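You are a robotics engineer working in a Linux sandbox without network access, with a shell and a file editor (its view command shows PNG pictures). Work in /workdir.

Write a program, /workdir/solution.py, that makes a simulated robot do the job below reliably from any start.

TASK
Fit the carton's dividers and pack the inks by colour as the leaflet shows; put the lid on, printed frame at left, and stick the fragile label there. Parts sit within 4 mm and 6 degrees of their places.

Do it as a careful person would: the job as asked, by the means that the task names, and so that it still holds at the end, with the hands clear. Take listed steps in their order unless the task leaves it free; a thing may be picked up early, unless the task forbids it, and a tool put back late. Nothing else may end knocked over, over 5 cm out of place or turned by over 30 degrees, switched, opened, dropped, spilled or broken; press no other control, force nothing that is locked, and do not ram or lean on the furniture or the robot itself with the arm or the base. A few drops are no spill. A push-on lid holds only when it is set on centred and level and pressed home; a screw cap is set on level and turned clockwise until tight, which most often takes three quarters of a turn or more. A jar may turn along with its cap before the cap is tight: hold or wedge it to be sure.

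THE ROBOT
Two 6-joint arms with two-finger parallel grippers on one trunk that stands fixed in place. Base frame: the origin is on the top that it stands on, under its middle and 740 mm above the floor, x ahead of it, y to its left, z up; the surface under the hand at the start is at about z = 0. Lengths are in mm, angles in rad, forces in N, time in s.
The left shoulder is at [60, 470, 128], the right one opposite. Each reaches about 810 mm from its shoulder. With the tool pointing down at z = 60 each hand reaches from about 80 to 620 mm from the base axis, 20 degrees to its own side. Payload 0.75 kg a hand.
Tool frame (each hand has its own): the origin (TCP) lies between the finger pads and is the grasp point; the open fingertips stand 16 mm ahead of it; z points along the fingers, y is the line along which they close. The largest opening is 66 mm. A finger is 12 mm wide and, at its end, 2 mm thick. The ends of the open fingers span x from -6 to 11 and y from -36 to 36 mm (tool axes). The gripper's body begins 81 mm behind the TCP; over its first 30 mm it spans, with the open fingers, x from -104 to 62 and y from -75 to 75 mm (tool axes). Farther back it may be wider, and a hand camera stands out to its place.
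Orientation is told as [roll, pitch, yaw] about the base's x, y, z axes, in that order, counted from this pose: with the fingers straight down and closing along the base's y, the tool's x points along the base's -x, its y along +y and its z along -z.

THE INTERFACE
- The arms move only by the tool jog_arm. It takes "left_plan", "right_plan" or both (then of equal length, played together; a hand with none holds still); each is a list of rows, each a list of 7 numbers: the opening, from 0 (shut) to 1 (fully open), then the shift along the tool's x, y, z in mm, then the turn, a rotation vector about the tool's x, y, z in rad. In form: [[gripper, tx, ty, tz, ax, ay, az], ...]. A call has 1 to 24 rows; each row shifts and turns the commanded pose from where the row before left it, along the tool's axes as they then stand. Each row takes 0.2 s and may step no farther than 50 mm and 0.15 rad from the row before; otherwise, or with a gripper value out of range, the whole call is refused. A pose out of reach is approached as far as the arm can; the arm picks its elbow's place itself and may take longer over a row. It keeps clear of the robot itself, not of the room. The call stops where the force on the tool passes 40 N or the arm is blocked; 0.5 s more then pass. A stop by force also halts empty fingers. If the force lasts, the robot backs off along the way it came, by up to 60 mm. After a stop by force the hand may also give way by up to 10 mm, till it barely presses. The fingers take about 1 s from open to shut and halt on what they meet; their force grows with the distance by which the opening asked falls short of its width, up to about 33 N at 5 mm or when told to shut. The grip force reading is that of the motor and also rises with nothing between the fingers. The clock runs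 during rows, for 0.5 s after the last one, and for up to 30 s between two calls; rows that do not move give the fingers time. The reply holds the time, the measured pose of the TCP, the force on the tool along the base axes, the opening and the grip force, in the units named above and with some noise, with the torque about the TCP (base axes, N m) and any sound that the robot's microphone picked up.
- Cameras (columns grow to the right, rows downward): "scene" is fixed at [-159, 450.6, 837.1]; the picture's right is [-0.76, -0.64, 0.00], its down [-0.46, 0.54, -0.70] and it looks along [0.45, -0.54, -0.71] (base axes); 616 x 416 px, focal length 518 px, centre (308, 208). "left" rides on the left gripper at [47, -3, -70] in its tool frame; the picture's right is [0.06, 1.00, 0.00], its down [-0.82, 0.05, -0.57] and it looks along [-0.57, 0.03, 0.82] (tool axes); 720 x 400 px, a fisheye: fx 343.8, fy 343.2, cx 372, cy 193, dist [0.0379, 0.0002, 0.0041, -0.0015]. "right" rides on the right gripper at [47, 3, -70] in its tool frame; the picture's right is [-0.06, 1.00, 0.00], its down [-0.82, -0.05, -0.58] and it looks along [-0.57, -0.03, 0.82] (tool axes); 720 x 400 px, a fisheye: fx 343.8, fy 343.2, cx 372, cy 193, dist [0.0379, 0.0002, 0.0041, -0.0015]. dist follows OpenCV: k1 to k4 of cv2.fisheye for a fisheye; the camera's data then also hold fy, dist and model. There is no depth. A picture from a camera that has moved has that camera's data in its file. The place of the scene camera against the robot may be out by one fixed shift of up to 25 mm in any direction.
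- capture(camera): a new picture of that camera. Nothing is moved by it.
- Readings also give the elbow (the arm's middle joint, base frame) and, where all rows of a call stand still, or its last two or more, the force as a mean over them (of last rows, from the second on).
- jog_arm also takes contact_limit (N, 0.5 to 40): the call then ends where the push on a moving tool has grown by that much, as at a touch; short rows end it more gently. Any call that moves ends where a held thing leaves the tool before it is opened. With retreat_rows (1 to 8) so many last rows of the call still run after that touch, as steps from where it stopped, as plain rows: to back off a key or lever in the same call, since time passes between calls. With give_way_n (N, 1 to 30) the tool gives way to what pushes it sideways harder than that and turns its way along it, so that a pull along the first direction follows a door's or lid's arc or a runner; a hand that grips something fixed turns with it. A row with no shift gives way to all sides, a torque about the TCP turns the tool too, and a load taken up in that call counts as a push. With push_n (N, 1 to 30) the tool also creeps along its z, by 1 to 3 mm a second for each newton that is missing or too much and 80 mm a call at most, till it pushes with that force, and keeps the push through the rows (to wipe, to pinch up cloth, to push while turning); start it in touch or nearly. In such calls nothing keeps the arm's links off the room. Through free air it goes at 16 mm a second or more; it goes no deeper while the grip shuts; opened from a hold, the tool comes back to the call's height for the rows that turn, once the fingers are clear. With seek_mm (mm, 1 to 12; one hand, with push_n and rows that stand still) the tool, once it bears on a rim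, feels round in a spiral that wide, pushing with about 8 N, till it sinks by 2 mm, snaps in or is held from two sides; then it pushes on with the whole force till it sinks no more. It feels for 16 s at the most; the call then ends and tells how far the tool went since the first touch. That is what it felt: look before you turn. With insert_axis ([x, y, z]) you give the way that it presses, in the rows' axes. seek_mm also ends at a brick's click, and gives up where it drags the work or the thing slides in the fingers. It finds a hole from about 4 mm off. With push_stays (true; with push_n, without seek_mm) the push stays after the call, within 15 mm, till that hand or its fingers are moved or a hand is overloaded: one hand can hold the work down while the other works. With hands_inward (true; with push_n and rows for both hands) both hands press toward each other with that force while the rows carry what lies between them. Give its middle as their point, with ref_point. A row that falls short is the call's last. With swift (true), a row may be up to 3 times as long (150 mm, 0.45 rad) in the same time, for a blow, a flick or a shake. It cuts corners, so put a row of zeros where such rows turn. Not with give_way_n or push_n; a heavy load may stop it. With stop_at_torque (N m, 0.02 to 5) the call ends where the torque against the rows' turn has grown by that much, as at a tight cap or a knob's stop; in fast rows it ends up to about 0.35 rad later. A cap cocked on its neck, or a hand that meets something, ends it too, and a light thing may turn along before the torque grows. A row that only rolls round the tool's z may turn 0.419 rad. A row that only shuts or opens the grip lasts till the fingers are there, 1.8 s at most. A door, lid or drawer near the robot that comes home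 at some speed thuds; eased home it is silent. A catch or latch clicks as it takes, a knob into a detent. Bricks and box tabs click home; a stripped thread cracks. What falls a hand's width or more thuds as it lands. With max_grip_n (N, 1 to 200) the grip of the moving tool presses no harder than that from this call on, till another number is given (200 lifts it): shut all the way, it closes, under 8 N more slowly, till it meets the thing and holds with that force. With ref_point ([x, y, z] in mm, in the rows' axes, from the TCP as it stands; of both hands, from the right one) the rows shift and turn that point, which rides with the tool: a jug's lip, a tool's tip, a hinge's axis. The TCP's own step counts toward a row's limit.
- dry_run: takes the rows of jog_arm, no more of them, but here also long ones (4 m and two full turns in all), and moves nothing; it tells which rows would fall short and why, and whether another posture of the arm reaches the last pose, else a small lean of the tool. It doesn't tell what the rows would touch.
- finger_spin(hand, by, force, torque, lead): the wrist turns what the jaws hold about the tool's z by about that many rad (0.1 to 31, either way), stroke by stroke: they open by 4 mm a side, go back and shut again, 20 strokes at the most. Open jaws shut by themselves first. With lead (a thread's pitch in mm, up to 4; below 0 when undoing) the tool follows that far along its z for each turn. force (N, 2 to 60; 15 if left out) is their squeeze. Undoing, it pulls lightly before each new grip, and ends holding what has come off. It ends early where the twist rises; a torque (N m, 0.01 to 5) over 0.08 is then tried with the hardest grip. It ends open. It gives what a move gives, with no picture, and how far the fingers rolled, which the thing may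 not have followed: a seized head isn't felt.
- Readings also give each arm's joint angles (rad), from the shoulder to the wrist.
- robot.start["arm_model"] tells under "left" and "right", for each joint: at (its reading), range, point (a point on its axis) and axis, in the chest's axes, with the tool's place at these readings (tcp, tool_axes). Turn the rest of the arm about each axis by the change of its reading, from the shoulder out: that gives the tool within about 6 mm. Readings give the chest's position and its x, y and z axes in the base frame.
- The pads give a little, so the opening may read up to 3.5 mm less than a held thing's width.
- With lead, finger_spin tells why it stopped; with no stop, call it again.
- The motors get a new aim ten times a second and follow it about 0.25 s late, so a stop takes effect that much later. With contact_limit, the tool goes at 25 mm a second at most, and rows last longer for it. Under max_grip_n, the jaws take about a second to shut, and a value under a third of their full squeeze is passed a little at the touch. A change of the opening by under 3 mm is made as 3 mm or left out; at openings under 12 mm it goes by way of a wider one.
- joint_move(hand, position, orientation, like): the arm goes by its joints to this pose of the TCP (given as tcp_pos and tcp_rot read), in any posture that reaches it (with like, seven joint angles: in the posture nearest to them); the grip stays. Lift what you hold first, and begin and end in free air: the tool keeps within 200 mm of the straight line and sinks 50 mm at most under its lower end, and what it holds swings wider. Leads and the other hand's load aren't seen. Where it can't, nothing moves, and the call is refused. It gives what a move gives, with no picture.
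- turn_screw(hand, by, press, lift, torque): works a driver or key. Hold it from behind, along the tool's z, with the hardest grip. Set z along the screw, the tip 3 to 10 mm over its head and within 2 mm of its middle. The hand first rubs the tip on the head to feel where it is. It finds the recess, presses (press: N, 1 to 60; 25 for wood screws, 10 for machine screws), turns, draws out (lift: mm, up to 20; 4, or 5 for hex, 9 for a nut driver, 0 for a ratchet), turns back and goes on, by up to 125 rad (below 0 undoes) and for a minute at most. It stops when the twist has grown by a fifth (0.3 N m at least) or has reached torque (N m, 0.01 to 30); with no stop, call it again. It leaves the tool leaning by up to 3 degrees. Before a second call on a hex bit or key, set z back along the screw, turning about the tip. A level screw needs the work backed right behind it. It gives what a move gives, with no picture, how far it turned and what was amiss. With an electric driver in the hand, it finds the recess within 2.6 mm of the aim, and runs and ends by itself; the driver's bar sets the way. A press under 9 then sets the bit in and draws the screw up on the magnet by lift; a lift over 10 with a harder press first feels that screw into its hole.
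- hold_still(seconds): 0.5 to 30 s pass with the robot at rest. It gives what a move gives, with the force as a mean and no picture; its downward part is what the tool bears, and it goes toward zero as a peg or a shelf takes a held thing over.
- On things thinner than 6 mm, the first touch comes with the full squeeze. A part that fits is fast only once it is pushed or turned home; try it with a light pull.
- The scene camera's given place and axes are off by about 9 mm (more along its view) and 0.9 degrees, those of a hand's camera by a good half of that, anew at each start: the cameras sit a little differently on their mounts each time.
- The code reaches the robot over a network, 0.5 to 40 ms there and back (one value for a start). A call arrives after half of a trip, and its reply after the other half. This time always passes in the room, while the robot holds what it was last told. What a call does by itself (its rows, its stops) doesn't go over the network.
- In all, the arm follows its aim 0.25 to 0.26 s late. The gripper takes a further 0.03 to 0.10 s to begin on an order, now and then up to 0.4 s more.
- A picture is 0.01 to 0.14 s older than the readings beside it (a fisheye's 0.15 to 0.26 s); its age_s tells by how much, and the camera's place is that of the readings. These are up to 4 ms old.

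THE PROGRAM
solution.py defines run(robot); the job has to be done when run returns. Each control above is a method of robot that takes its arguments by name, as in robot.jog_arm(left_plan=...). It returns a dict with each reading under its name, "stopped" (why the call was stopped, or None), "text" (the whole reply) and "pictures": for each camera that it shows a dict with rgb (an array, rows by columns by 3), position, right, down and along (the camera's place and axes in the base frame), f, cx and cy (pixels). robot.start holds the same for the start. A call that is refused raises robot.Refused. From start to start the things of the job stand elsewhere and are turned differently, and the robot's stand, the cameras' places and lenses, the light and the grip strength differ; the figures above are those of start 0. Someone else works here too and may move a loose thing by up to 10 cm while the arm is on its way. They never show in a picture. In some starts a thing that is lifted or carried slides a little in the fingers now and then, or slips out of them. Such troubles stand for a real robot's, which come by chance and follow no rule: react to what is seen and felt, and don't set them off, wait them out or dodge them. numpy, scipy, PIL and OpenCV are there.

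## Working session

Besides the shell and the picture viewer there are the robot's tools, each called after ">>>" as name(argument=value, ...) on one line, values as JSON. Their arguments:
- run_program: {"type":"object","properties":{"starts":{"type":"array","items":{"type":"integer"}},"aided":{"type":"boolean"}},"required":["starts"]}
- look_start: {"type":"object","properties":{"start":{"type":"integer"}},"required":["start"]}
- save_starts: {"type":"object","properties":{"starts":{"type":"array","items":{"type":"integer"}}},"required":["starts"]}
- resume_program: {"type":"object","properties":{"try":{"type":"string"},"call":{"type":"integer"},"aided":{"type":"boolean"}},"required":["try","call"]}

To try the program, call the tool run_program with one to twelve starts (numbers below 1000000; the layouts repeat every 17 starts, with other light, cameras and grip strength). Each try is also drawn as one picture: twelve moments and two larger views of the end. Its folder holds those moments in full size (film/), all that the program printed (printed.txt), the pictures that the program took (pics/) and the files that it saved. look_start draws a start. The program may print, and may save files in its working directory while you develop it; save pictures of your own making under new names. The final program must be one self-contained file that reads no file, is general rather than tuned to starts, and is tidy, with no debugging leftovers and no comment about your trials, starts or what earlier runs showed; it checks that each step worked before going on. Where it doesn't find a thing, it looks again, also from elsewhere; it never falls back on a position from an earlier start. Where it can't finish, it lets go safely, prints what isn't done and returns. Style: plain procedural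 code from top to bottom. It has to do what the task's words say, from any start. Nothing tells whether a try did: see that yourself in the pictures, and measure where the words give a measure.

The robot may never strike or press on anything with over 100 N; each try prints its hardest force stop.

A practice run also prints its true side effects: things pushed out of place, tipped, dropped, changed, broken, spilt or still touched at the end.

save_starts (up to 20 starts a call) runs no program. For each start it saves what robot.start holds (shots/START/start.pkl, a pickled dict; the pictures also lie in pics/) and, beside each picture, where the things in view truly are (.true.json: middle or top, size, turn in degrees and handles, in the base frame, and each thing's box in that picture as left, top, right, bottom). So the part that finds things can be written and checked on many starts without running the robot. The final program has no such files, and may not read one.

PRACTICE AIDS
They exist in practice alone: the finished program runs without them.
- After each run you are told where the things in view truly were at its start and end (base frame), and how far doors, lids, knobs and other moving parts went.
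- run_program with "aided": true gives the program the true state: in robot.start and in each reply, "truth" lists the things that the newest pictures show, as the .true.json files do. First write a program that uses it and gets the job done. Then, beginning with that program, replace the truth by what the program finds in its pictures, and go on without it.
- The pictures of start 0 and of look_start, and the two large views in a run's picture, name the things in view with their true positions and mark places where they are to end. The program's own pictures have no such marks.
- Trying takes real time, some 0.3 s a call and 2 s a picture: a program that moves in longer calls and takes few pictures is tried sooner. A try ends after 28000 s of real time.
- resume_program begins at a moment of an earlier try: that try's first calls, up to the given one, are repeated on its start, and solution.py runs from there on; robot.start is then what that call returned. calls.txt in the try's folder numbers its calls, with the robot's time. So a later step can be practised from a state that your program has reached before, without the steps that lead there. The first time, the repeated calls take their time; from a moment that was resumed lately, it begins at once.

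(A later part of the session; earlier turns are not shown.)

>>> run_program(starts=[116,117,118,119,120,121,122,123,124,125,126,127], aided=false)

```text
start 116: the program ran to its end; ended at 979 s after 607 calls; force stops 0; side effects: none; picture: runs/043_start116/film.png
truly, at the start (base frame, mm): shallow carton middle [307.0, 59.0, 31.0], turned 98.0 degrees; long divider middle [372.0, 285.0, 29.0], turned -90.0 degrees; short divider middle [334.0, 285.0, 29.0], turned -90.0 degrees; short divider middle [296.0, 285.0, 29.0], turned -90.0 degrees; short divider middle [258.0, 285.0, 29.0], turned -90.0 degrees; red ink bottle middle [431.0, -297.0, 39.0], turned -148.0 degrees; yellow ink bottle middle [286.0, -238.0, 39.0], turned -101.0 degrees; green ink bottle middle [369.0, -221.0, 39.0], turned 103.0 degrees; blue ink bottle middle [112.0, -72.0, 39.0], turned -100.0 degrees; green ink bottle middle [118.0, 90.0, 39.0], turned -159.0 degrees; blue ink bottle middle [439.0, -366.0, 39.0], turned 165.0 degrees; red ink bottle middle [221.0, -157.0, 39.0], turned -129.0 degrees; yellow ink bottle middle [514.0, -181.0, 39.0], turned 143.0 degrees; carton lid middle [462.0, 333.0, 38.0], turned -95.0 degrees; fragile label middle [420.0, 8.0, 75.0], turned -88.0 degrees; label feeder middle [466.0, 10.0, 38.0], turned -88.0 degrees
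truly, at the end (base frame, mm): shallow carton middle [276.0, 75.0, 30.0], turned -93.0 degrees; carton lid middle [277.0, 74.0, 74.0], turned -93.0 degrees; fragile label middle [280.0, 141.0, 88.0], turned -94.0 degrees; desk clock middle [295.0, 522.0, 38.0], turned -180.0 degrees; foam corner middle [285.0, 613.0, 15.0], turned -90.0 degrees; drying capsule middle [415.0, 525.0, 12.0], turned -90.0 degrees; foam corner middle [415.0, 613.0, 15.0], turned -90.0 degrees; corner post middle [515.0, 522.0, 50.0], turned -90.0 degrees; foam corner middle [285.0, 705.0, 15.0], turned -90.0 degrees; corner post middle [515.0, 588.0, 50.0], turned -90.0 degrees; foam corner middle [415.0, 705.0, 15.0], turned -90.0 degrees; corner post middle [515.0, 654.0, 50.0], turned -90.0 degrees

start 117: the program ran to its end; ended at 898 s after 565 calls; force stops 0; side effects: none; picture: runs/043_start117/film.png
truly, at the start (base frame, mm): shallow carton middle [301.0, -8.0, 31.0], turned 175.0 degrees; long divider middle [372.0, 285.0, 29.0], turned -90.0 degrees; short divider middle [334.0, 285.0, 29.0], turned -90.0 degrees; short divider middle [296.0, 285.0, 29.0], turned -90.0 degrees; short divider middle [258.0, 285.0, 29.0], turned -90.0 degrees; red ink bottle middle [286.0, -149.0, 39.0], turned -164.0 degrees; yellow ink bottle middle [390.0, -321.0, 39.0], turned -144.0 degrees; green ink bottle middle [419.0, 137.0, 39.0], turned 96.0 degrees; blue ink bottle middle [500.0, -163.0, 39.0], turned -3.0 degrees; green ink bottle middle [87.0, -248.0, 39.0], turned 55.0 degrees; blue ink bottle middle [442.0, -172.0, 39.0], turned 99.0 degrees; red ink bottle middle [147.0, 99.0, 39.0], turned 124.0 degrees; yellow ink bottle middle [197.0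, -129.0, 39.0], turned 119.0 degrees; carton lid middle [491.0, 376.0, 38.0], turned -68.0 degrees; fragile label middle [445.0, -11.0, 75.0], turned -87.0 degrees; label feeder middle [491.0, -9.0, 38.0], turned -87.0 degrees
truly, at the end (base frame, mm): shallow carton middle [283.0, 46.0, 30.0], turned -90.0 degrees; carton lid middle [282.0, 44.0, 74.0], turned -90.0 degrees; fragile label middle [282.0, 110.0, 88.0], turned -91.0 degrees; desk clock middle [295.0, 522.0, 38.0], turned -180.0 degrees; foam corner middle [285.0, 613.0, 15.0], turned -90.0 degrees; drying capsule middle [415.0, 525.0, 12.0], turned -90.0 degrees; foam corner middle [415.0, 613.0, 15.0], turned -90.0 degrees; corner post middle [515.0, 522.0, 50.0], turned -90.0 degrees; foam corner middle [285.0, 705.0, 15.0], turned -90.0 degrees; corner post middle [515.0, 588.0, 50.0], turned -90.0 degrees; foam corner middle [415.0, 705.0, 15.0], turned -90.0 degrees; corner post middle [515.0, 654.0, 50.0], turned -90.0 degrees

start 118: the program ran to its end; ended at 912 s after 571 calls; force stops 0; side effects: none; picture: runs/043_start118/film.png
truly, at the start (base frame, mm): shallow carton middle [269.0, -1.0, 31.0], turned 37.0 degrees; long divider middle [322.0, 235.0, 29.0], turned -90.0 degrees; short divider middle [284.0, 235.0, 29.0], turned -90.0 degrees; short divider middle [246.0, 235.0, 29.0], turned -90.0 degrees; short divider middle [208.0, 235.0, 29.0], turned -90.0 degrees; red ink bottle middle [300.0, -342.0, 39.0], turned -23.0 degrees; yellow ink bottle middle [120.0, -109.0, 39.0], turned 90.0 degrees; green ink bottle middle [171.0, -198.0, 39.0], turned -52.0 degrees; blue ink bottle middle [305.0, -245.0, 39.0], turned -125.0 degrees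; green ink bottle middle [403.0, -309.0, 39.0], turned 173.0 degrees; blue ink bottle middle [463.0, -176.0, 39.0], turned -64.0 degrees; red ink bottle middle [105.0, 13.0, 39.0], turned -122.0 degrees; yellow ink bottle middle [218.0, -348.0, 39.0], turned 15.0 degrees; carton lid middle [470.0, 283.0, 38.0], turned 11.0 degrees; fragile label middle [400.0, -40.0, 75.0], turned -90.0 degrees; label feeder middle [446.0, -40.0, 38.0], turned -90.0 degrees
truly, at the end (base frame, mm): shallow carton middle [256.0, 29.0, 30.0], turned -91.0 degrees; carton lid middle [257.0, 28.0, 74.0], turned -91.0 degrees; fragile label middle [259.0, 95.0, 88.0], turned -92.0 degrees; desk clock middle [245.0, 472.0, 38.0], turned -180.0 degrees; foam corner middle [235.0, 563.0, 15.0], turned -90.0 degrees; drying capsule middle [365.0, 475.0, 12.0], turned -90.0 degrees; foam corner middle [365.0, 563.0, 15.0], turned -90.0 degrees; corner post middle [465.0, 472.0, 50.0], turned -90.0 degrees; foam corner middle [235.0, 655.0, 15.0], turned -90.0 degrees; corner post middle [465.0, 538.0, 50.0], turned -90.0 degrees; foam corner middle [365.0, 655.0, 15.0], turned -90.0 degrees; corner post middle [465.0, 604.0, 50.0], turned -90.0 degrees; corner post middle [465.0, 670.0, 50.0], turned -90.0 degrees

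start 119: the program ran to its end; ended at 1061 s after 644 calls; force stops 0; side effects: none; picture: runs/043_start119/film.png
truly, at the start (base frame, mm): shallow carton middle [272.0, -87.0, 31.0], turned -169.0 degrees; long divider middle [372.0, 235.0, 29.0], turned -90.0 degrees; short divider middle [334.0, 235.0, 29.0], turned -90.0 degrees; short divider middle [296.0, 235.0, 29.0], turned -90.0 degrees; short divider middle [258.0, 235.0, 29.0], turned -90.0 degrees; red ink bottle middle [299.0, -438.0, 39.0], turned 81.0 degrees; yellow ink bottle middle [173.0, -299.0, 39.0], turned -73.0 degrees; green ink bottle middle [92.0, -43.0, 39.0], turned 1.0 degrees; blue ink bottle middle [489.0, -151.0, 39.0], turned -26.0 degrees; green ink bottle middle [281.0, -265.0, 39.0], turned 112.0 degrees; blue ink bottle middle [387.0, -255.0, 39.0], turned 129.0 degrees; red ink bottle middle [225.0, -364.0, 39.0], turned -95.0 degrees; yellow ink bottle middle [494.0, -351.0, 39.0], turned -168.0 degrees; carton lid middle [585.0, 291.0, 38.0], turned -162.0 degrees; fragile label middle [442.0, -12.0, 75.0], turned -86.0 degrees; corner post middle [515.0, 472.0, 50.0], turned -90.0 degrees
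truly, at the end (base frame, mm): shallow carton middle [275.0, 46.0, 30.0], turned -93.0 degrees; carton lid middle [276.0, 44.0, 74.0], turned -93.0 degrees; fragile label middle [280.0, 111.0, 88.0], turned -93.0 degrees; desk clock middle [295.0, 472.0, 38.0], turned -180.0 degrees; drying capsule middle [415.0, 475.0, 12.0], turned -90.0 degrees; corner post middle [515.0, 472.0, 50.0], turned -90.0 degrees

start 120: the program ran to its end; ended at 864 s after 535 calls; force stops 0; side effects: none; picture: runs/043_start120/film.png
truly, at the start (base frame, mm): shallow carton middle [291.0, -7.0, 31.0], turned 85.0 degrees; long divider middle [372.0, 235.0, 29.0], turned -90.0 degrees; short divider middle [334.0, 235.0, 29.0], turned -90.0 degrees; short divider middle [296.0, 235.0, 29.0], turned -90.0 degrees; short divider middle [258.0, 235.0, 29.0], turned -90.0 degrees; red ink bottle middle [402.0, -421.0, 39.0], turned -113.0 degrees; yellow ink bottle middle [274.0, -386.0, 39.0], turned 161.0 degrees; green ink bottle middle [151.0, -188.0, 39.0], turned 105.0 degrees; blue ink bottle middle [214.0, -279.0, 39.0], turned 89.0 degrees; green ink bottle middle [152.0, -29.0, 39.0], turned 0.0 degrees; blue ink bottle middle [185.0, -106.0, 39.0], turned 136.0 degrees; red ink bottle middle [280.0, -236.0, 39.0], turned 72.0 degrees; yellow ink bottle middle [485.0, -241.0, 39.0], turned 177.0 degrees; carton lid middle [515.0, 334.0, 38.0], turned 109.0 degrees; fragile label middle [434.0, 69.0, 75.0], turned -110.0 degrees; label feeder middle [477.0, 54.0, 38.0], turned -110.0 degrees
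truly, at the end (base frame, mm): shallow carton middle [286.0, -22.0, 30.0], turned -90.0 degrees; carton lid middle [287.0, -23.0, 74.0], turned -90.0 degrees; fragile label middle [286.0, 42.0, 88.0], turned -90.0 degrees; desk clock middle [295.0, 472.0, 38.0], turned -180.0 degrees; foam corner middle [285.0, 563.0, 15.0], turned -90.0 degrees; drying capsule middle [415.0, 475.0, 12.0], turned -90.0 degrees; foam corner middle [415.0, 563.0, 15.0], turned -90.0 degrees; foam corner middle [285.0, 655.0, 15.0], turned -90.0 degrees; corner post middle [515.0, 472.0, 50.0], turned -90.0 degrees; corner post middle [515.0, 538.0, 50.0], turned -90.0 degrees; foam corner middle [415.0, 655.0, 15.0], turned -90.0 degrees; corner post middle [515.0, 604.0, 50.0], turned -90.0 degrees; corner post middle [515.0, 670.0, 50.0], turned -90.0 degrees

start 121: the program ran to its end; ended at 919 s after 559 calls; force stops 0; side effects: none; picture: runs/043_start121/film.png
truly, at the start (base frame, mm): shallow carton middle [307.0, -188.0, 31.0], turned -165.0 degrees; long divider middle [372.0, 135.0, 29.0], turned -90.0 degrees; short divider middle [334.0, 135.0, 29.0], turned -90.0 degrees; short divider middle [296.0, 135.0, 29.0], turned -90.0 degrees; short divider middle [258.0, 135.0, 29.0], turned -90.0 degrees; red ink bottle middle [288.0, -421.0, 39.0], turned -151.0 degrees; yellow ink bottle middle [246.0, -500.0, 39.0], turned -158.0 degrees; green ink bottle middle [359.0, -421.0, 39.0], turned -98.0 degrees; blue ink bottle middle [506.0, -436.0, 39.0], turned 61.0 degrees; green ink bottle middle [507.0, -237.0, 39.0], turned 24.0 degrees; blue ink bottle middle [324.0, -343.0, 39.0], turned 92.0 degrees; red ink bottle middle [129.0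, -315.0, 39.0], turned -104.0 degrees; yellow ink bottle middle [148.0, -130.0, 39.0], turned 62.0 degrees; carton lid middle [586.0, 238.0, 38.0], turned -29.0 degrees; fragile label middle [448.0, -121.0, 75.0], turned -89.0 degrees; foam corner middle [415.0, 463.0, 15.0], turned -90.0 degrees
truly, at the end (base frame, mm): shallow carton middle [280.0, -44.0, 30.0], turned -90.0 degrees; carton lid middle [280.0, -45.0, 74.0], turned -90.0 degrees; fragile label middle [283.0, 21.0, 88.0], turned -90.0 degrees; desk clock middle [295.0, 372.0, 38.0], turned -180.0 degrees; foam corner middle [285.0, 463.0, 15.0], turned -90.0 degrees; foam corner middle [415.0, 463.0, 15.0], turned -90.0 degrees; drying capsule middle [415.0, 375.0, 12.0], turned -90.0 degrees; corner post middle [515.0, 438.0, 50.0], turned -90.0 degrees; corner post middle [515.0, 372.0, 50.0], turned -90.0 degrees; corner post middle [515.0, 504.0, 50.0], turned -90.0 degrees; corner post middle [515.0, 570.0, 50.0], turned -90.0 degrees

start 122: the program ran to its end; ended at 987 s after 595 calls; force stops 0; side effects: none; picture: runs/043_start122/film.png
truly, at the start (base frame, mm): shallow carton middle [293.0, -61.0, 31.0], turned -90.0 degrees; long divider middle [372.0, 185.0, 29.0], turned -90.0 degrees; short divider middle [334.0, 185.0, 29.0], turned -90.0 degrees; short divider middle [296.0, 185.0, 29.0], turned -90.0 degrees; short divider middle [258.0, 185.0, 29.0], turned -90.0 degrees; red ink bottle middle [492.0, -439.0, 39.0], turned 173.0 degrees; yellow ink bottle middle [264.0, -238.0, 39.0], turned -87.0 degrees; green ink bottle middle [133.0, 11.0, 39.0], turned 43.0 degrees; blue ink bottle middle [497.0, -251.0, 39.0], turned -14.0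 degrees; green ink bottle middle [431.0, 12.0, 39.0], turned 167.0 degrees; blue ink bottle middle [127.0, -90.0, 39.0], turned 119.0 degrees; red ink bottle middle [270.0, -521.0, 39.0], turned -148.0 degrees; yellow ink bottle middle [333.0, -339.0, 39.0], turned -23.0 degrees; carton lid middle [555.0, 230.0, 38.0], turned -98.0 degrees; fragile label middle [444.0, -133.0, 75.0], turned -82.0 degrees; label feeder middle [490.0, -127.0, 38.0], turned -82.0 degrees
truly, at the end (base frame, mm): shallow carton middle [280.0, -23.0, 30.0], turned -93.0 degrees; carton lid middle [281.0, -24.0, 74.0], turned -93.0 degrees; fragile label middle [284.0, 42.0, 88.0], turned -94.0 degrees; desk clock middle [295.0, 422.0, 38.0], turned -180.0 degrees; foam corner middle [285.0, 513.0, 15.0], turned -90.0 degrees; drying capsule middle [415.0, 425.0, 12.0], turned -90.0 degrees; foam corner middle [285.0, 605.0, 15.0], turned -90.0 degrees; foam corner middle [415.0, 513.0, 15.0], turned -90.0 degrees; foam corner middle [415.0, 605.0, 15.0], turned -90.0 degrees; corner post middle [515.0, 422.0, 50.0], turned -90.0 degrees; corner post middle [515.0, 488.0, 50.0], turned -90.0 degrees; corner post middle [515.0, 554.0, 50.0], turned -90.0 degrees

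start 123: the program ran to its end; ended at 904 s after 551 calls; force stops 0; side effects: none; picture: runs/043_start123/film.png
truly, at the start (base frame, mm): shallow carton middle [284.0, 28.0, 31.0], turned -165.0 degrees; long divider middle [372.0, 285.0, 29.0], turned -90.0 degrees; short divider middle [334.0, 285.0, 29.0], turned -90.0 degrees; short divider middle [296.0, 285.0, 29.0], turned -90.0 degrees; short divider middle [258.0, 285.0, 29.0], turned -90.0 degrees; red ink bottle middle [388.0, -250.0, 39.0], turned -117.0 degrees; yellow ink bottle middle [287.0, -162.0, 39.0], turned 123.0 degrees; green ink bottle middle [119.0, -17.0, 39.0], turned -29.0 degrees; blue ink bottle middle [450.0, -134.0, 39.0], turned 81.0 degrees; green ink bottle middle [477.0, 132.0, 39.0], turned -70.0 degrees; blue ink bottle middle [171.0, -109.0, 39.0], turned -1.0 degrees; red ink bottle middle [207.0, -271.0, 39.0], turned -163.0 degrees; yellow ink bottle middle [300.0, -368.0, 39.0], turned -92.0 degrees; carton lid middle [467.0, 335.0, 38.0], turned -91.0 degrees; fragile label middle [430.0, 12.0, 75.0], turned -92.0 degrees; label feeder middle [476.0, 10.0, 38.0], turned -92.0 degrees
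truly, at the end (base frame, mm): shallow carton middle [268.0, -25.0, 30.0], turned -91.0 degrees; carton lid middle [268.0, -26.0, 74.0], turned -91.0 degrees; fragile label middle [269.0, 41.0, 88.0], turned -91.0 degrees; desk clock middle [295.0, 522.0, 38.0], turned -180.0 degrees; foam corner middle [285.0, 613.0, 15.0], turned -90.0 degrees; drying capsule middle [415.0, 525.0, 12.0], turned -90.0 degrees; foam corner middle [415.0, 613.0, 15.0], turned -90.0 degrees; corner post middle [515.0, 522.0, 50.0], turned -90.0 degrees; foam corner middle [285.0, 705.0, 15.0], turned -90.0 degrees; corner post middle [515.0, 588.0, 50.0], turned -90.0 degrees; foam corner middle [415.0, 705.0, 15.0], turned -90.0 degrees; corner post middle [515.0, 654.0, 50.0], turned -90.0 degrees

start 124: the program ran to its end; ended at 971 s after 588 calls; force stops 0; side effects: none; picture: runs/043_start124/film.png
truly, at the start (base frame, mm): shallow carton middle [285.0, -36.0, 31.0], turned -94.0 degrees; long divider middle [372.0, 135.0, 29.0], turned -90.0 degrees; short divider middle [334.0, 135.0, 29.0], turned -90.0 degrees; short divider middle [296.0, 135.0, 29.0], turned -90.0 degrees; short divider middle [258.0, 135.0, 29.0], turned -90.0 degrees; red ink bottle middle [320.0, -397.0, 39.0], turned 129.0 degrees; yellow ink bottle middle [228.0, -474.0, 39.0], turned -99.0 degrees; green ink bottle middle [173.0, -291.0, 39.0], turned 2.0 degrees; blue ink bottle middle [152.0, -125.0, 39.0], turned -22.0 degrees; green ink bottle middle [392.0, -420.0, 39.0], turned -50.0 degrees; blue ink bottle middle [475.0, -439.0, 39.0], turned 38.0 degrees; red ink bottle middle [470.0, -537.0, 39.0], turned 118.0 degrees; yellow ink bottle middle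 [436.0, -196.0, 39.0], turned 171.0 degrees; carton lid middle [543.0, 136.0, 38.0], turned 158.0 degrees; fragile label middle [428.0, -73.0, 75.0], turned -89.0 degrees; foam corner middle [415.0, 463.0, 15.0], turned -90.0 degrees
truly, at the end (base frame, mm): shallow carton middle [271.0, -122.0, 30.0], turned -91.0 degrees; carton lid middle [270.0, -123.0, 74.0], turned -91.0 degrees; fragile label middle [273.0, -55.0, 88.0], turned -92.0 degrees; drying capsule middle [415.0, 375.0, 12.0], turned -90.0 degrees; corner post middle [515.0, 438.0, 50.0], turned -90.0 degrees; corner post middle [515.0, 372.0, 50.0], turned -90.0 degrees

start 125: the program ran to its end; ended at 1043 s after 676 calls; force stops 0; side effects: none; picture: runs/043_start125/film.png
truly, at the start (base frame, mm): shallow carton middle [303.0, 29.0, 31.0], turned -89.0 degrees; long divider middle [372.0, 285.0, 29.0], turned -90.0 degrees; short divider middle [334.0, 285.0, 29.0], turned -90.0 degrees; short divider middle [296.0, 285.0, 29.0], turned -90.0 degrees; short divider middle [258.0, 285.0, 29.0], turned -90.0 degrees; red ink bottle middle [99.0, -68.0, 39.0], turned 129.0 degrees; yellow ink bottle middle [335.0, -409.0, 39.0], turned -72.0 degrees; green ink bottle middle [125.0, -341.0, 39.0], turned 16.0 degrees; blue ink bottle middle [154.0, -150.0, 39.0], turned 163.0 degrees; green ink bottle middle [290.0, -185.0, 39.0], turned 127.0 degrees; blue ink bottle middle [477.0, -235.0, 39.0], turned 21.0 degrees; red ink bottle middle [179.0, -89.0, 39.0], turned 7.0 degrees; yellow ink bottle middle [372.0, -202.0, 39.0], turned 105.0 degrees; carton lid middle [467.0, 272.0, 38.0], turned -87.0 degrees; fragile label middle [430.0, -6.0,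 75.0], turned -86.0 degrees; label feeder middle [476.0, -2.0, 38.0], turned -86.0 degrees
truly, at the end (base frame, mm): shallow carton middle [272.0, 47.0, 30.0], turned -93.0 degrees; carton lid middle [273.0, 46.0, 74.0], turned -93.0 degrees; fragile label middle [278.0, 114.0, 88.0], turned -93.0 degrees; desk clock middle [295.0, 522.0, 38.0], turned -180.0 degrees; foam corner middle [285.0, 613.0, 15.0], turned -90.0 degrees; drying capsule middle [415.0, 525.0, 12.0], turned -90.0 degrees; foam corner middle [415.0, 613.0, 15.0], turned -90.0 degrees; corner post middle [515.0, 522.0, 50.0], turned -90.0 degrees; foam corner middle [285.0, 705.0, 15.0], turned -90.0 degrees; corner post middle [515.0, 588.0, 50.0], turned -90.0 degrees; foam corner middle [415.0, 705.0, 15.0], turned -90.0 degrees; corner post middle [515.0, 654.0, 50.0], turned -90.0 degrees

start 126: the program ran to its end; ended at 905 s after 562 calls; force stops 0; side effects: none; picture: runs/043_start126/film.png
truly, at the start (base frame, mm): shallow carton middle [293.0, 54.0, 31.0], turned 96.0 degrees; long divider middle [322.0, 285.0, 29.0], turned -90.0 degrees; short divider middle [284.0, 285.0, 29.0], turned -90.0 degrees; short divider middle [246.0, 285.0, 29.0], turned -90.0 degrees; short divider middle [208.0, 285.0, 29.0], turned -90.0 degrees; red ink bottle middle [476.0, -159.0, 39.0], turned 92.0 degrees; yellow ink bottle middle [249.0, -156.0, 39.0], turned -64.0 degrees; green ink bottle middle [337.0, -148.0, 39.0], turned -175.0 degrees; blue ink bottle middle [369.0, -388.0, 39.0], turned 50.0 degrees; green ink bottle middle [140.0, 16.0, 39.0], turned 142.0 degrees; blue ink bottle middle [151.0, -151.0, 39.0], turned 87.0 degrees; red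 ink bottle middle [249.0, -343.0, 39.0], turned 15.0 degrees; yellow ink bottle middle [405.0, -276.0, 39.0], turned 150.0 degrees; carton lid middle [488.0, 373.0, 38.0], turned 27.0 degrees; fragile label middle [400.0, 10.0, 75.0], turned -90.0 degrees; label feeder middle [446.0, 10.0, 38.0], turned -90.0 degrees
truly, at the end (base frame, mm): shallow carton middle [264.0, -18.0, 30.0], turned -90.0 degrees; carton lid middle [264.0, -20.0, 74.0], turned -90.0 degrees; fragile label middle [264.0, 46.0, 88.0], turned -89.0 degrees; desk clock middle [245.0, 522.0, 38.0], turned -180.0 degrees; drying capsule middle [365.0, 525.0, 12.0], turned -90.0 degrees; foam corner middle [235.0, 613.0, 15.0], turned -90.0 degrees; corner post middle [465.0, 522.0, 50.0], turned -90.0 degrees; foam corner middle [365.0, 613.0, 15.0], turned -90.0 degrees; corner post middle [465.0, 588.0, 50.0], turned -90.0 degrees; foam corner middle [235.0, 705.0, 15.0], turned -90.0 degrees; corner post middle [465.0, 654.0, 50.0], turned -90.0 degrees; foam corner middle [365.0, 705.0, 15.0], turned -90.0 degrees; corner post middle [465.0, 720.0, 50.0], turned -90.0 degrees

start 127: the program ran to its end; ended at 827 s after 528 calls; force stops 0; side effects: none; picture: runs/043_start127/film.png
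truly, at the start (base frame, mm): shallow carton middle [303.0, 21.0, 31.0], turned -93.0 degrees; long divider middle [372.0, 285.0, 29.0], turned -90.0 degrees; short divider middle [334.0, 285.0, 29.0], turned -90.0 degrees; short divider middle [296.0, 285.0, 29.0], turned -90.0 degrees; short divider middle [258.0, 285.0, 29.0], turned -90.0 degrees; red ink bottle middle [427.0, -388.0, 39.0], turned 113.0 degrees; yellow ink bottle middle [421.0, -217.0, 39.0], turned -74.0 degrees; green ink bottle middle [448.0, -101.0, 39.0], turned -96.0 degrees; blue ink bottle middle [261.0, -225.0, 39.0], turned -86.0 degrees; green ink bottle middle [181.0, -46.0, 39.0], turned -97.0 degrees; blue ink bottle middle [249.0, -153.0, 39.0], turned -124.0 degrees; red ink bottle middle [379.0, -149.0, 39.0], turned -81.0 degrees; yellow ink bottle middle [285.0, -294.0, 39.0], turned 75.0 degrees; carton lid middle [466.0, 302.0, 38.0], turned -98.0 degrees; fragile label middle [415.0, 11.0, 75.0], turned -92.0 degrees; label feeder middle [461.0, 10.0, 38.0], turned -92.0 degrees
truly, at the end (base frame, mm): shallow carton middle [268.0, -21.0, 30.0], turned -92.0 degrees; carton lid middle [268.0, -23.0, 74.0], turned -92.0 degrees; fragile label middle [271.0, 45.0, 88.0], turned -92.0 degrees; desk clock middle [295.0, 522.0, 38.0], turned -180.0 degrees; foam corner middle [285.0, 613.0, 15.0], turned -90.0 degrees; drying capsule middle [415.0, 525.0, 12.0], turned -90.0 degrees; foam corner middle [415.0, 613.0, 15.0], turned -90.0 degrees; corner post middle [515.0, 522.0, 50.0], turned -90.0 degrees; foam corner middle [285.0, 705.0, 15.0], turned -90.0 degrees; corner post middle [515.0, 588.0, 50.0], turned -90.0 degrees; foam corner middle [415.0, 705.0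, 15.0], turned -90.0 degrees; corner post middle [515.0, 654.0, 50.0], turned -90.0 degrees
```

```bash
cd /workdir; cmp solution.py dev/sol_043_final.py && echo same; wc -c runs/043_*/printed.txt; rm -f /tmp/top_*.png
(python3 dev/v6.py 043 116,276,75,-93 117,283,46,-90 118,256,29,-91 119,275,46,-93 120,286,-22,-90 121,280,-44,-90 > /tmp/v_a.txt 2>&1 &
python3 dev/v6.py 043 122,280,-23,-93 123,268,-25,-91 124,271,-122,-91 125,272,47,-93 126,264,-18,-90 127,268,-21,-92 > /tmp/v_b.txt 2>&1; wait); cat /tmp/v_a.txt /tmp/v_b.txt; ls /tmp/top_*.png
```

```text
same
0 runs/043_start116/printed.txt
0 runs/043_start117/printed.txt
0 runs/043_start118/printed.txt
0 runs/043_start119/printed.txt
0 runs/043_start120/printed.txt
0 runs/043_start121/printed.txt
0 runs/043_start122/printed.txt
0 runs/043_start123/printed.txt
0 runs/043_start124/printed.txt
0 runs/043_start125/printed.txt
0 runs/043_start126/printed.txt
0 runs/043_start127/printed.txt
0 total
116 pic 541 caps 8 offsets [1.3 1.6 1.7 1.4 1.8 2.4 1.1 0.8]
117 pic 496 caps 8 offsets [0.6 1.1 1.8 1.9 1.9 1.  0.6 0.7]
118 pic 497 caps 7 offsets [1.8 2.  2.2 0.7 1.8 1.6 1.4 2.9]
119 pic 576 caps 8 offsets [2.5 1.8 1.2 0.7 2.3 1.9 0.2 1.8]
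120 pic 464 caps 8 offsets [2.6 2.3 0.8 1.4 1.4 0.1 1.5 1.4]
121 pic 476 caps 8 offsets [1.3 1.8 2.2 1.7 1.8 0.5 0.6 1.2]
122 pic 519 caps 8 offsets [1.8 0.3 2.5 1.6 1.  1.  1.3 1.2]
123 pic 471 caps 8 offsets [2.1 1.1 1.2 2.1 1.6 2.  0.9 1.4]
124 pic 476 caps 8 offsets [1.3 2.  0.7 2.1 1.7 2.4 1.6 0.5]
125 pic 595 caps 8 offsets [1.9 1.5 2.7 0.5 2.4 1.7 1.5 0.4]
126 pic 483 caps 8 offsets [0.9 2.1 2.  2.7 2.  0.8 3.1 3.3]
127 pic 455 caps 8 offsets [0.7 1.7 1.1 2.6 1.2 2.4 1.2 2.3]
/tmp/top_116.png
/tmp/top_117.png
/tmp/top_118.png
/tmp/top_119.png
/tmp/top_120.png
/tmp/top_121.png
/tmp/top_122.png
/tmp/top_123.png
/tmp/top_124.png
/tmp/top_125.png
/tmp/top_126.png
/tmp/top_127.png
```

```bash
cd /workdir; cat dev/v6.py; cat /tmp/c113.py; ls runs/043_125 | head; ls runs/043_125/pics | wc -l
```

```text
"""From the pictures of a run of the final build: where the bottles and dividers sit in the carton. v6.py RUN start..."""
import sys,json,glob,pickle
ARG=sys.argv[1:]
exec(open('/workdir/solution.py').read())
np.set_printoptions(precision=1,suppress=True,linewidth=220)
def shot_of(f):
    hand=f.split('_')[-1][:-5];lens=json.load(open(f));lens['rgb']=cv2.imread(f[:-4]+'png')[...,::-1].copy()
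    cam=np.eye(4);cam[:3,:3]=Rotation.from_matrix(np.transpose([lens['right'],lens['down'],lens['along']])).as_matrix();cam[:3,3]=lens['position']
    return dict(hand=hand,lens=lens,opening=66.,q=inverse(hand,cam@inv(mount(hand,np.zeros(18))),np.zeros(6)),n=int(f.split('/')[-1].split('_')[0]))
for s in ARG[1:]:
    s,ex,ey,eyaw=map(int,s.split(','))
    run='/workdir/runs/%s_start%s'%(ARG[0],s)
    F=sorted((f for f in glob.glob(run+'/pics/*.json') if '/000_' not in f and 'true' not in f),key=lambda f:int(f.split('/')[-1].split('_')[0]))
    for h in SIDE: arms[h]=dict(errors=np.zeros(18),gain=np.float32(1))
    read_table([shot_of(f) for f in F[:20]])
    C=world['carton'];C['pose']=upright(270,0,3,-np.pi/2);things[:]=[C]
    rows,best=[],None
    for f in F[::-1][:40]:
        sh=develop(shot_of(f))
        place=upright(ex,ey,3,np.radians(eyaw));g=max((sight_at(sh,C,pose((*d,0))@place,4) for d in ((0,0),(6,0),(-6,0),(0,6),(0,-6))),key=quality)
        if quality(g)<0.6: continue
        P=standing([g],place);g=sight_at(sh,C,P,1.5);P=standing([g],P);off=[]
        for x,y,c in CELLS:
            b=dict(kind='bottle',colour=c,pose=P@upright(x,y,3));k=sight_at(sh,b,b['pose'],2)
            px=pixels_of(sh,carried(b['pose'],grid(np.arange(-5,6,2.5),np.arange(-5,6,2.5),78)))
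            ok=quality(k)>0.75 and sample(has_colour(sh['image'],c).astype(np.float32),px).mean()>.5
            off.append(carried(inv(P),standing([k],b['pose'])[:3,3])[:2]-(x,y) if ok else (np.nan,np.nan))
        off=np.array(off);n=np.isfinite(off[:,0]).sum()
        if n>=5:
            rows.append(off)
            if best is None or n>best[0] and best[0]<8:
                # view from above, at the caps' height: the carton's left at left, its back at the top
                pts=carried(P,grid(np.arange(-115,115,.6),np.arange(70,-70,-.6),70)).transpose(1,0,2)
                best=(n,sh['n'],sample(sh['image'],pixels_of(sh,pts)).clip(0,255).astype(np.uint8)[...,::-1].copy())
        if len(rows)>=4: break
    if not best: print(s,'nothing');continue
    M=np.array([np.median([r[k] for r in rows if np.isfinite(r[k,0])][:3] or [(np.nan,np.nan)],0) for k in range(8)])
    print(s,'pic',best[1],'caps',best[0],'offsets',np.hypot(*M.T),flush=True)
    cv2.putText(best[2],str(s),(3,16),0,.6,(255,0,255),2);cv2.imwrite('/tmp/top_%s.png'%s,best[2])
src=open('/workdir/dev/v6.py').read().split('for s in ARG[1:]:')[0]
exec(src)
run='/workdir/runs/042_start113'
F=sorted((f for f in glob.glob(run+'/pics/*.json') if '/000_' not in f and 'true' not in f),key=lambda f:int(f.split('/')[-1].split('_')[0]))
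for h in SIDE: arms[h]=dict(errors=np.zeros(18),gain=np.float32(1))
read_table([shot_of(f) for f in F[:20]]);C=world['carton'];things[:]=[C]
A=np.zeros((3,3));B=np.zeros(3)
for f in F:
    sh=shot_of(f)
    if sh['n'] not in (544,541,507,491,456): continue
    develop(sh);place=upright(278,36,3,np.radians(-92))
    g=max((sight_at(sh,C,pose((*d,0))@place,4) for d in ((0,0),(6,0),(-6,0),(0,6),(0,-6))),key=quality)
    P=standing([g],place);g=sight_at(sh,C,P,1.5);P=standing([g],P)
    b=dict(kind='bottle',colour='blue',pose=P@upright(67.5,-22.5,3));k=sight_at(sh,b,b['pose'],2)
    cam=inv(g['seen_as']);top=carried(cam@k['seen_as'],UP*78);eye=cam[:3,3];u=(top-eye)/norm(top-eye)
    print(sh['n'],sh['hand'],'eye',eye,'ray tilt %.0f'%np.degrees(np.arccos(-u[2])),'at z=81:',(eye+u*(81-eye[2])/u[2])[:2]-(67.5,-22.5))
    M=(np.eye(3)-np.outer(u,u))/norm(top-eye)**2;A+=M;B+=M@eye
print('triangulated offset',np.linalg.solve(A,B)-(67.5,-22.5,81))
0ls: cannot access 'runs/043_125': No such file or directory
ls: cannot access 'runs/043_125/pics': No such file or directory
```

```bash
cd /workdir; python3 - <<'E'
import cv2,glob,numpy as np
F=sorted(glob.glob('/tmp/top_*.png'));I=[cv2.imread(f) for f in F]
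print(I[0].shape)
cv2.imwrite('/tmp/mont.png',np.vstack([np.hstack(I[i:i+3]) for i in range(0,12,3)]))
E
for s in $(seq 116 127); do echo $s $(wc -l < runs/043_start$s/calls.txt) $(ls runs/043_start$s/pics/*.png | wc -l) $(tail -1 runs/043_start$s/calls.txt); done; ls runs/043_start125; head -30 runs/043_start125/calls.txt
```

```text
(234, 384, 3)
116 607 94 607 978.5 s jog_arm
117 565 86 565 898.0 s jog_arm
118 571 96 571 912.3 s jog_arm
119 644 109 644 1060.5 s jog_arm
120 535 85 535 863.6 s jog_arm
121 559 87 559 919.2 s jog_arm
122 595 99 595 987.4 s jog_arm
123 551 90 551 904.0 s jog_arm
124 588 93 588 971.4 s jog_arm
125 672 97 672 1043.4 s jog_arm
126 562 89 562 904.7 s jog_arm
127 528 85 528 827.5 s jog_arm
calls.txt
film
film.png
pics
printed.txt
solution.py
1 4.3 s jog_arm
2 7.3 s jog_arm
3 8.8 s jog_arm
4 8.8 s capture
5 11.3 s jog_arm
6 11.4 s capture
7 14.1 s jog_arm
8 14.1 s capture
9 16.5 s jog_arm
10 16.5 s capture
11 20.2 s jog_arm
12 20.2 s capture
13 25.7 s jog_arm
14 27.6 s jog_arm
15 27.6 s capture
16 30.6 s jog_arm
17 30.6 s capture
18 34.5 s jog_arm
19 34.5 s capture
20 39.3 s jog_arm
21 40.8 s jog_arm
22 40.8 s capture
23 43.6 s jog_arm
24 43.6 s capture
25 47.3 s jog_arm
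26 47.3 s capture
27 51.1 s jog_arm
28 51.1 s capture
29 53.6 s jog_arm
30 53.6 s capture
```

View /tmp/mont.png

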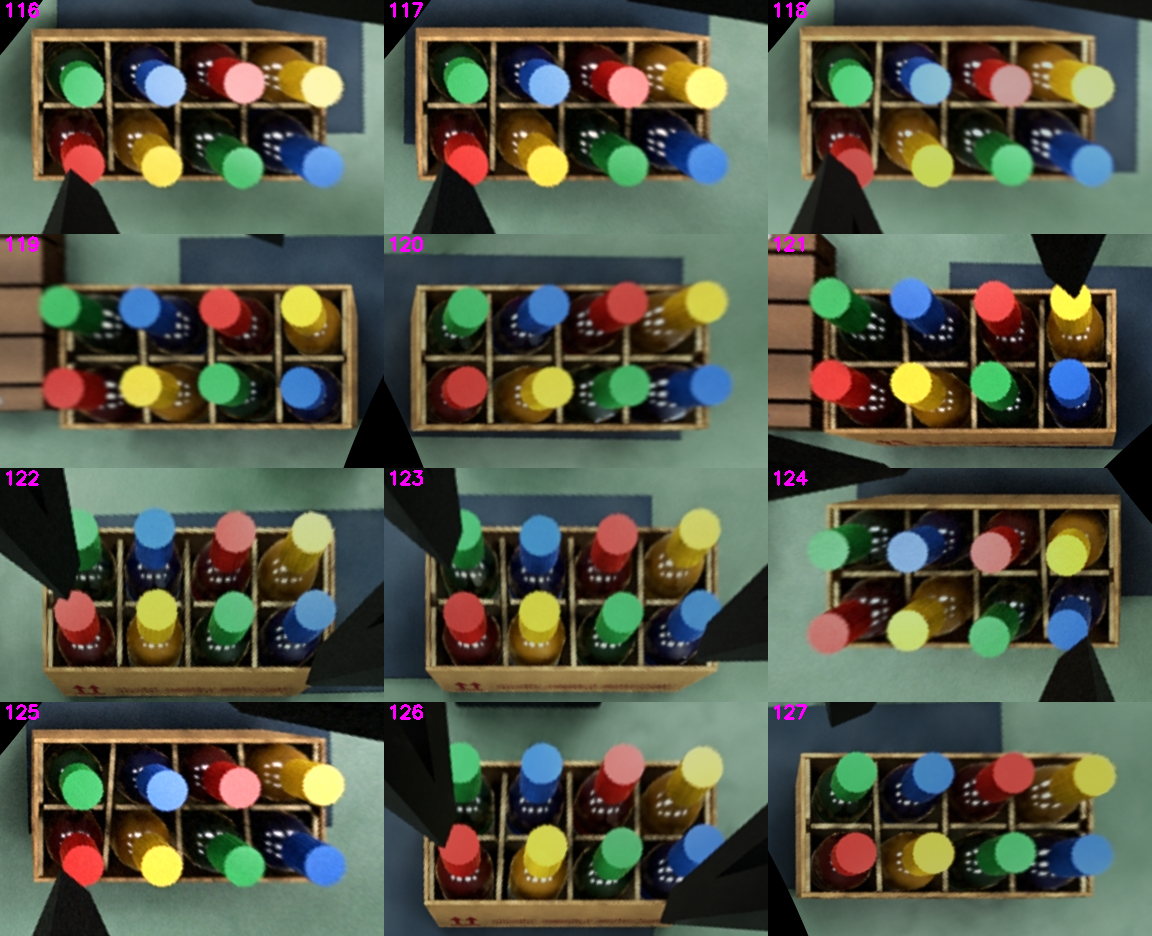

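```bash
cd /workdir; python3 - <<'E'
import cv2,numpy as np
I=[cv2.resize(cv2.imread('/tmp/top_%d.png'%s),None,fx=3,fy=3,interpolation=cv2.INTER_CUBIC) for s in (125,119)]
cv2.imwrite('/tmp/mont.png',np.vstack(I))
E
grep -n "^def " solution.py | sed -n 1,200p; ls dev
```

```text
124:def pose(place=(0, 0, 0), turn=(0, 0, 0)):
132:def twist(m):
137:def upright(x, y, z, yaw=0.0):
141:def raised(m, height):
145:def heading(m):
149:def distance(a, b):
154:def wrapped(angle, period=2 * np.pi):
158:def carried(m, points):
163:def pointing(place, yaw, lean=0.0):
168:def forward(hand, q):
175:def inverse(hand, tool, near):
188:def within_limits(q):
192:def joints(hand):
200:def base_error(hand, errors):
204:def true_tool(hand, q, errors):
209:def mount(hand, errors):
214:def tool_now(hand):
219:def readings_for(hand, tool, near=np.zeros(6)):
227:def lead(hand, q, way):
236:def drive(hand, path, learn=1.0):
258:def take_bearings(hand, share=1.0):
265:def swing(hand, q):
281:def short_steps(row):
288:def ease(hand):
294:def rows_needed(start, end, step):
299:def straight(start, end, step):
305:def postures(hand, tools, q):
313:def follow(hand, tools, learn=1.0):
319:def slide(hand, target, step=20, learn=1.0):
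324:def approach(hand, start, end, learn=0.7):
334:def lifted(hand, tool, height):
342:def hand_balls(tool, opening=FULL_OPENING):
349:def hand_gap(tool, other_tool, opening=FULL_OPENING):
355:def droop(hand, tool):
364:def route(hand, target, height):
380:def take_route(hand, path):
390:def park(hand):
394:def travel(hand, target, height=140, make_way=True):
407:def set_fingers(hand, opening, **options):
417:def project(lens, points):
425:def sample(image, pixels):
431:def camera(shot):
437:def pixels_of(shot, points):
441:def grid(xs, ys, z):
445:def capture(hand):
450:def develop(shot):
471:def likeness(shot, pixels):
479:def has_colour(image, colour):
488:def gaps(points, others):
500:def apart_from(thing):
505:def facing_like(place, model):
510:def search(shots, thing, centre=(390, -50), reach=(340, 590)):
541:def skin(thing):
562:def colour_fits(shots, masks, thing, middles, turns):
577:def colour_masks(shot, thing):
590:def search_askew(shots, thing, spread):
612:def middle_of(thing, share=0.6):
617:def is_over(point, thing, margin=0):
625:def edge(start, end, outward, contrast, pitch=4.0):
632:def box_edges(eye, size, contrast, top_contrast=None, foot=0.0, bottom=True, pitch=4.0):
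650:def cap_edges(eye, ink):
659:def divider_edges(eye, length):
668:def outline(thing, eye):
696:def edge_pixels(shot, thing, seen_as):
707:def edge_offsets(shot, edges, pixels, normals, span):
722:def sight(shot, thing, guess, spread, depth=0.0):
760:def misfit(sighting, expected):
770:def calibrate(sightings, marks):
795:def sight_fingers(shots):
806:def quality(sighting):
811:def sight_at(shot, thing, place, doubt=3.0):
816:def good_sightings(shots, thing, place, least=0.85):
820:def standing(sightings, near):
830:def put_at(thing, place):
838:def is_vacant(thing, place):
846:def refresh(shot, thing, least):
861:def redness(sighting, points):
872:def print_side(sighting):
888:def print_round(place, sightings):
896:def add_things(kind, colour, count, shots):
918:def take_pictures(shift):
929:def read_table(shots):
966:def comfort(hand, tool, opening, others, via=None):
981:def gripping(point, yaw, lean, roll=0.0):
986:def grips(thing):
1017:def alike(kind):
1023:def way_in(way, goal):
1028:def putting_comfort(hand, thing, goal, grip):
1036:def choose(thing, goal):
1056:def gape(thing):
1061:def room_for(thing, place, others):
1068:def carton_goal():
1086:def label_goal(lid):
1090:def free_places(thing, room):
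1099:def stopover(thing, goal):
1113:def viewpoint(hand, point, reach, yaw, lean):
1119:def views(hand, point, nearest, yaw):
1131:def find_standing(shots, thing, *area):
1142:def find_fallen(thing):
1164:def look_at(hand, thing, yaw=None, least=0.62):
1175:def watch(hand, point, reach, attempt=0):
1189:def is_still_there(hand, thing):
1198:def close_on(plan, check):
1219:def take(thing, goal):
1251:def bring(plan, way, goal):
1256:def line_up(hand, start, end, tolerance):
1268:def lower(plan, way, goal):
1286:def let_go(hand):
1293:def put_down(plan, place, turn):
1305:def recover(hand, thing):
1318:def move(thing, goal):
1333:def stand_up(thing):
1343:def sight_held(shot, thing, eye, held):
1352:def measure_held(plan, shot, eye):
1366:def measure_label(plan, shot, eye):
1378:def observe(plan, base, attempt):
1394:def hover(plan, base, seat):
1410:def insert(plan, seat):
1424:def is_seated(hand, thing, base, within=4, degrees=6):
1441:def fit_in(thing, seat):
1470:def square_dividers():
1482:def pack_inks():
1507:def fingertip(point, yaw, lean):
1512:def pressing(hand, frame, spots, leans, other_tool):
1522:def press(hand, tool):
1531:def lay_label():
1547:def rub_down(place):
1562:def stick_label():
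1586:def survey():
1597:def pack(undone):
1616:def clear_away(robot):
1628:def run(robot):
__pycache__
base.py
build.sh
cal9.pkl
chk.py
crop.py
e1.py
e2.py
e20.py
e21.py
e22.py
e23.py
e24.py
e25.py
e26.py
e27.py
e3.py
e4.py
e5.py
e6.py
e7.py
ed.py
final.py
fing.pkl
fits.pkl
fk0.py
k.py
lg.sh
mock.py
mont.py
off.py
overview.py
rec.py
sol_031.py
sol_032.py
sol_036.py
sol_038.py
sol_039_final.py
sol_042_final.py
sol_043_final.py
sum.py
t1.py
t2.py
t3.py
t4.py
t5.py
t6.py
t7.py
t8.py
t9.py
u1.py
u2.py
u3.py
u4.py
u5.py
u6.py
u7.py
u8.py
v1.py
v2.py
v3.py
v4.py
v5.py
v6.py
v7.py
vis.py
w1.py
w20.py
w21.py
w22.py
w23.py
w24.py
w25.py
w26.py
w27.py
w28.py
w29.py
w30.py
w31.py
w32.py
x1.py
x10.py
x11.py
x12.py
x13.py
x14.py
x2.py
x3.py
x4.py
x5.py
x8.py
x9.py
xb.py
y1.py
y10.py
y11.py
y12.py
y13.py
y14.py
y15.py
y16.py
y17.py
y18.py
y19.py
y2.py
y20.py
y3.py
y4.py
y5.py
y6.py
y7.py
y8.py
y9.py
z1.py
z10.py
z11.py
z12.py
z13.py
z14.py
z15.py
z16.py
z17.py
z2.py
z3.py
z4.py
z5.py
z6.py
z7.py
z8.py
z9.py
```

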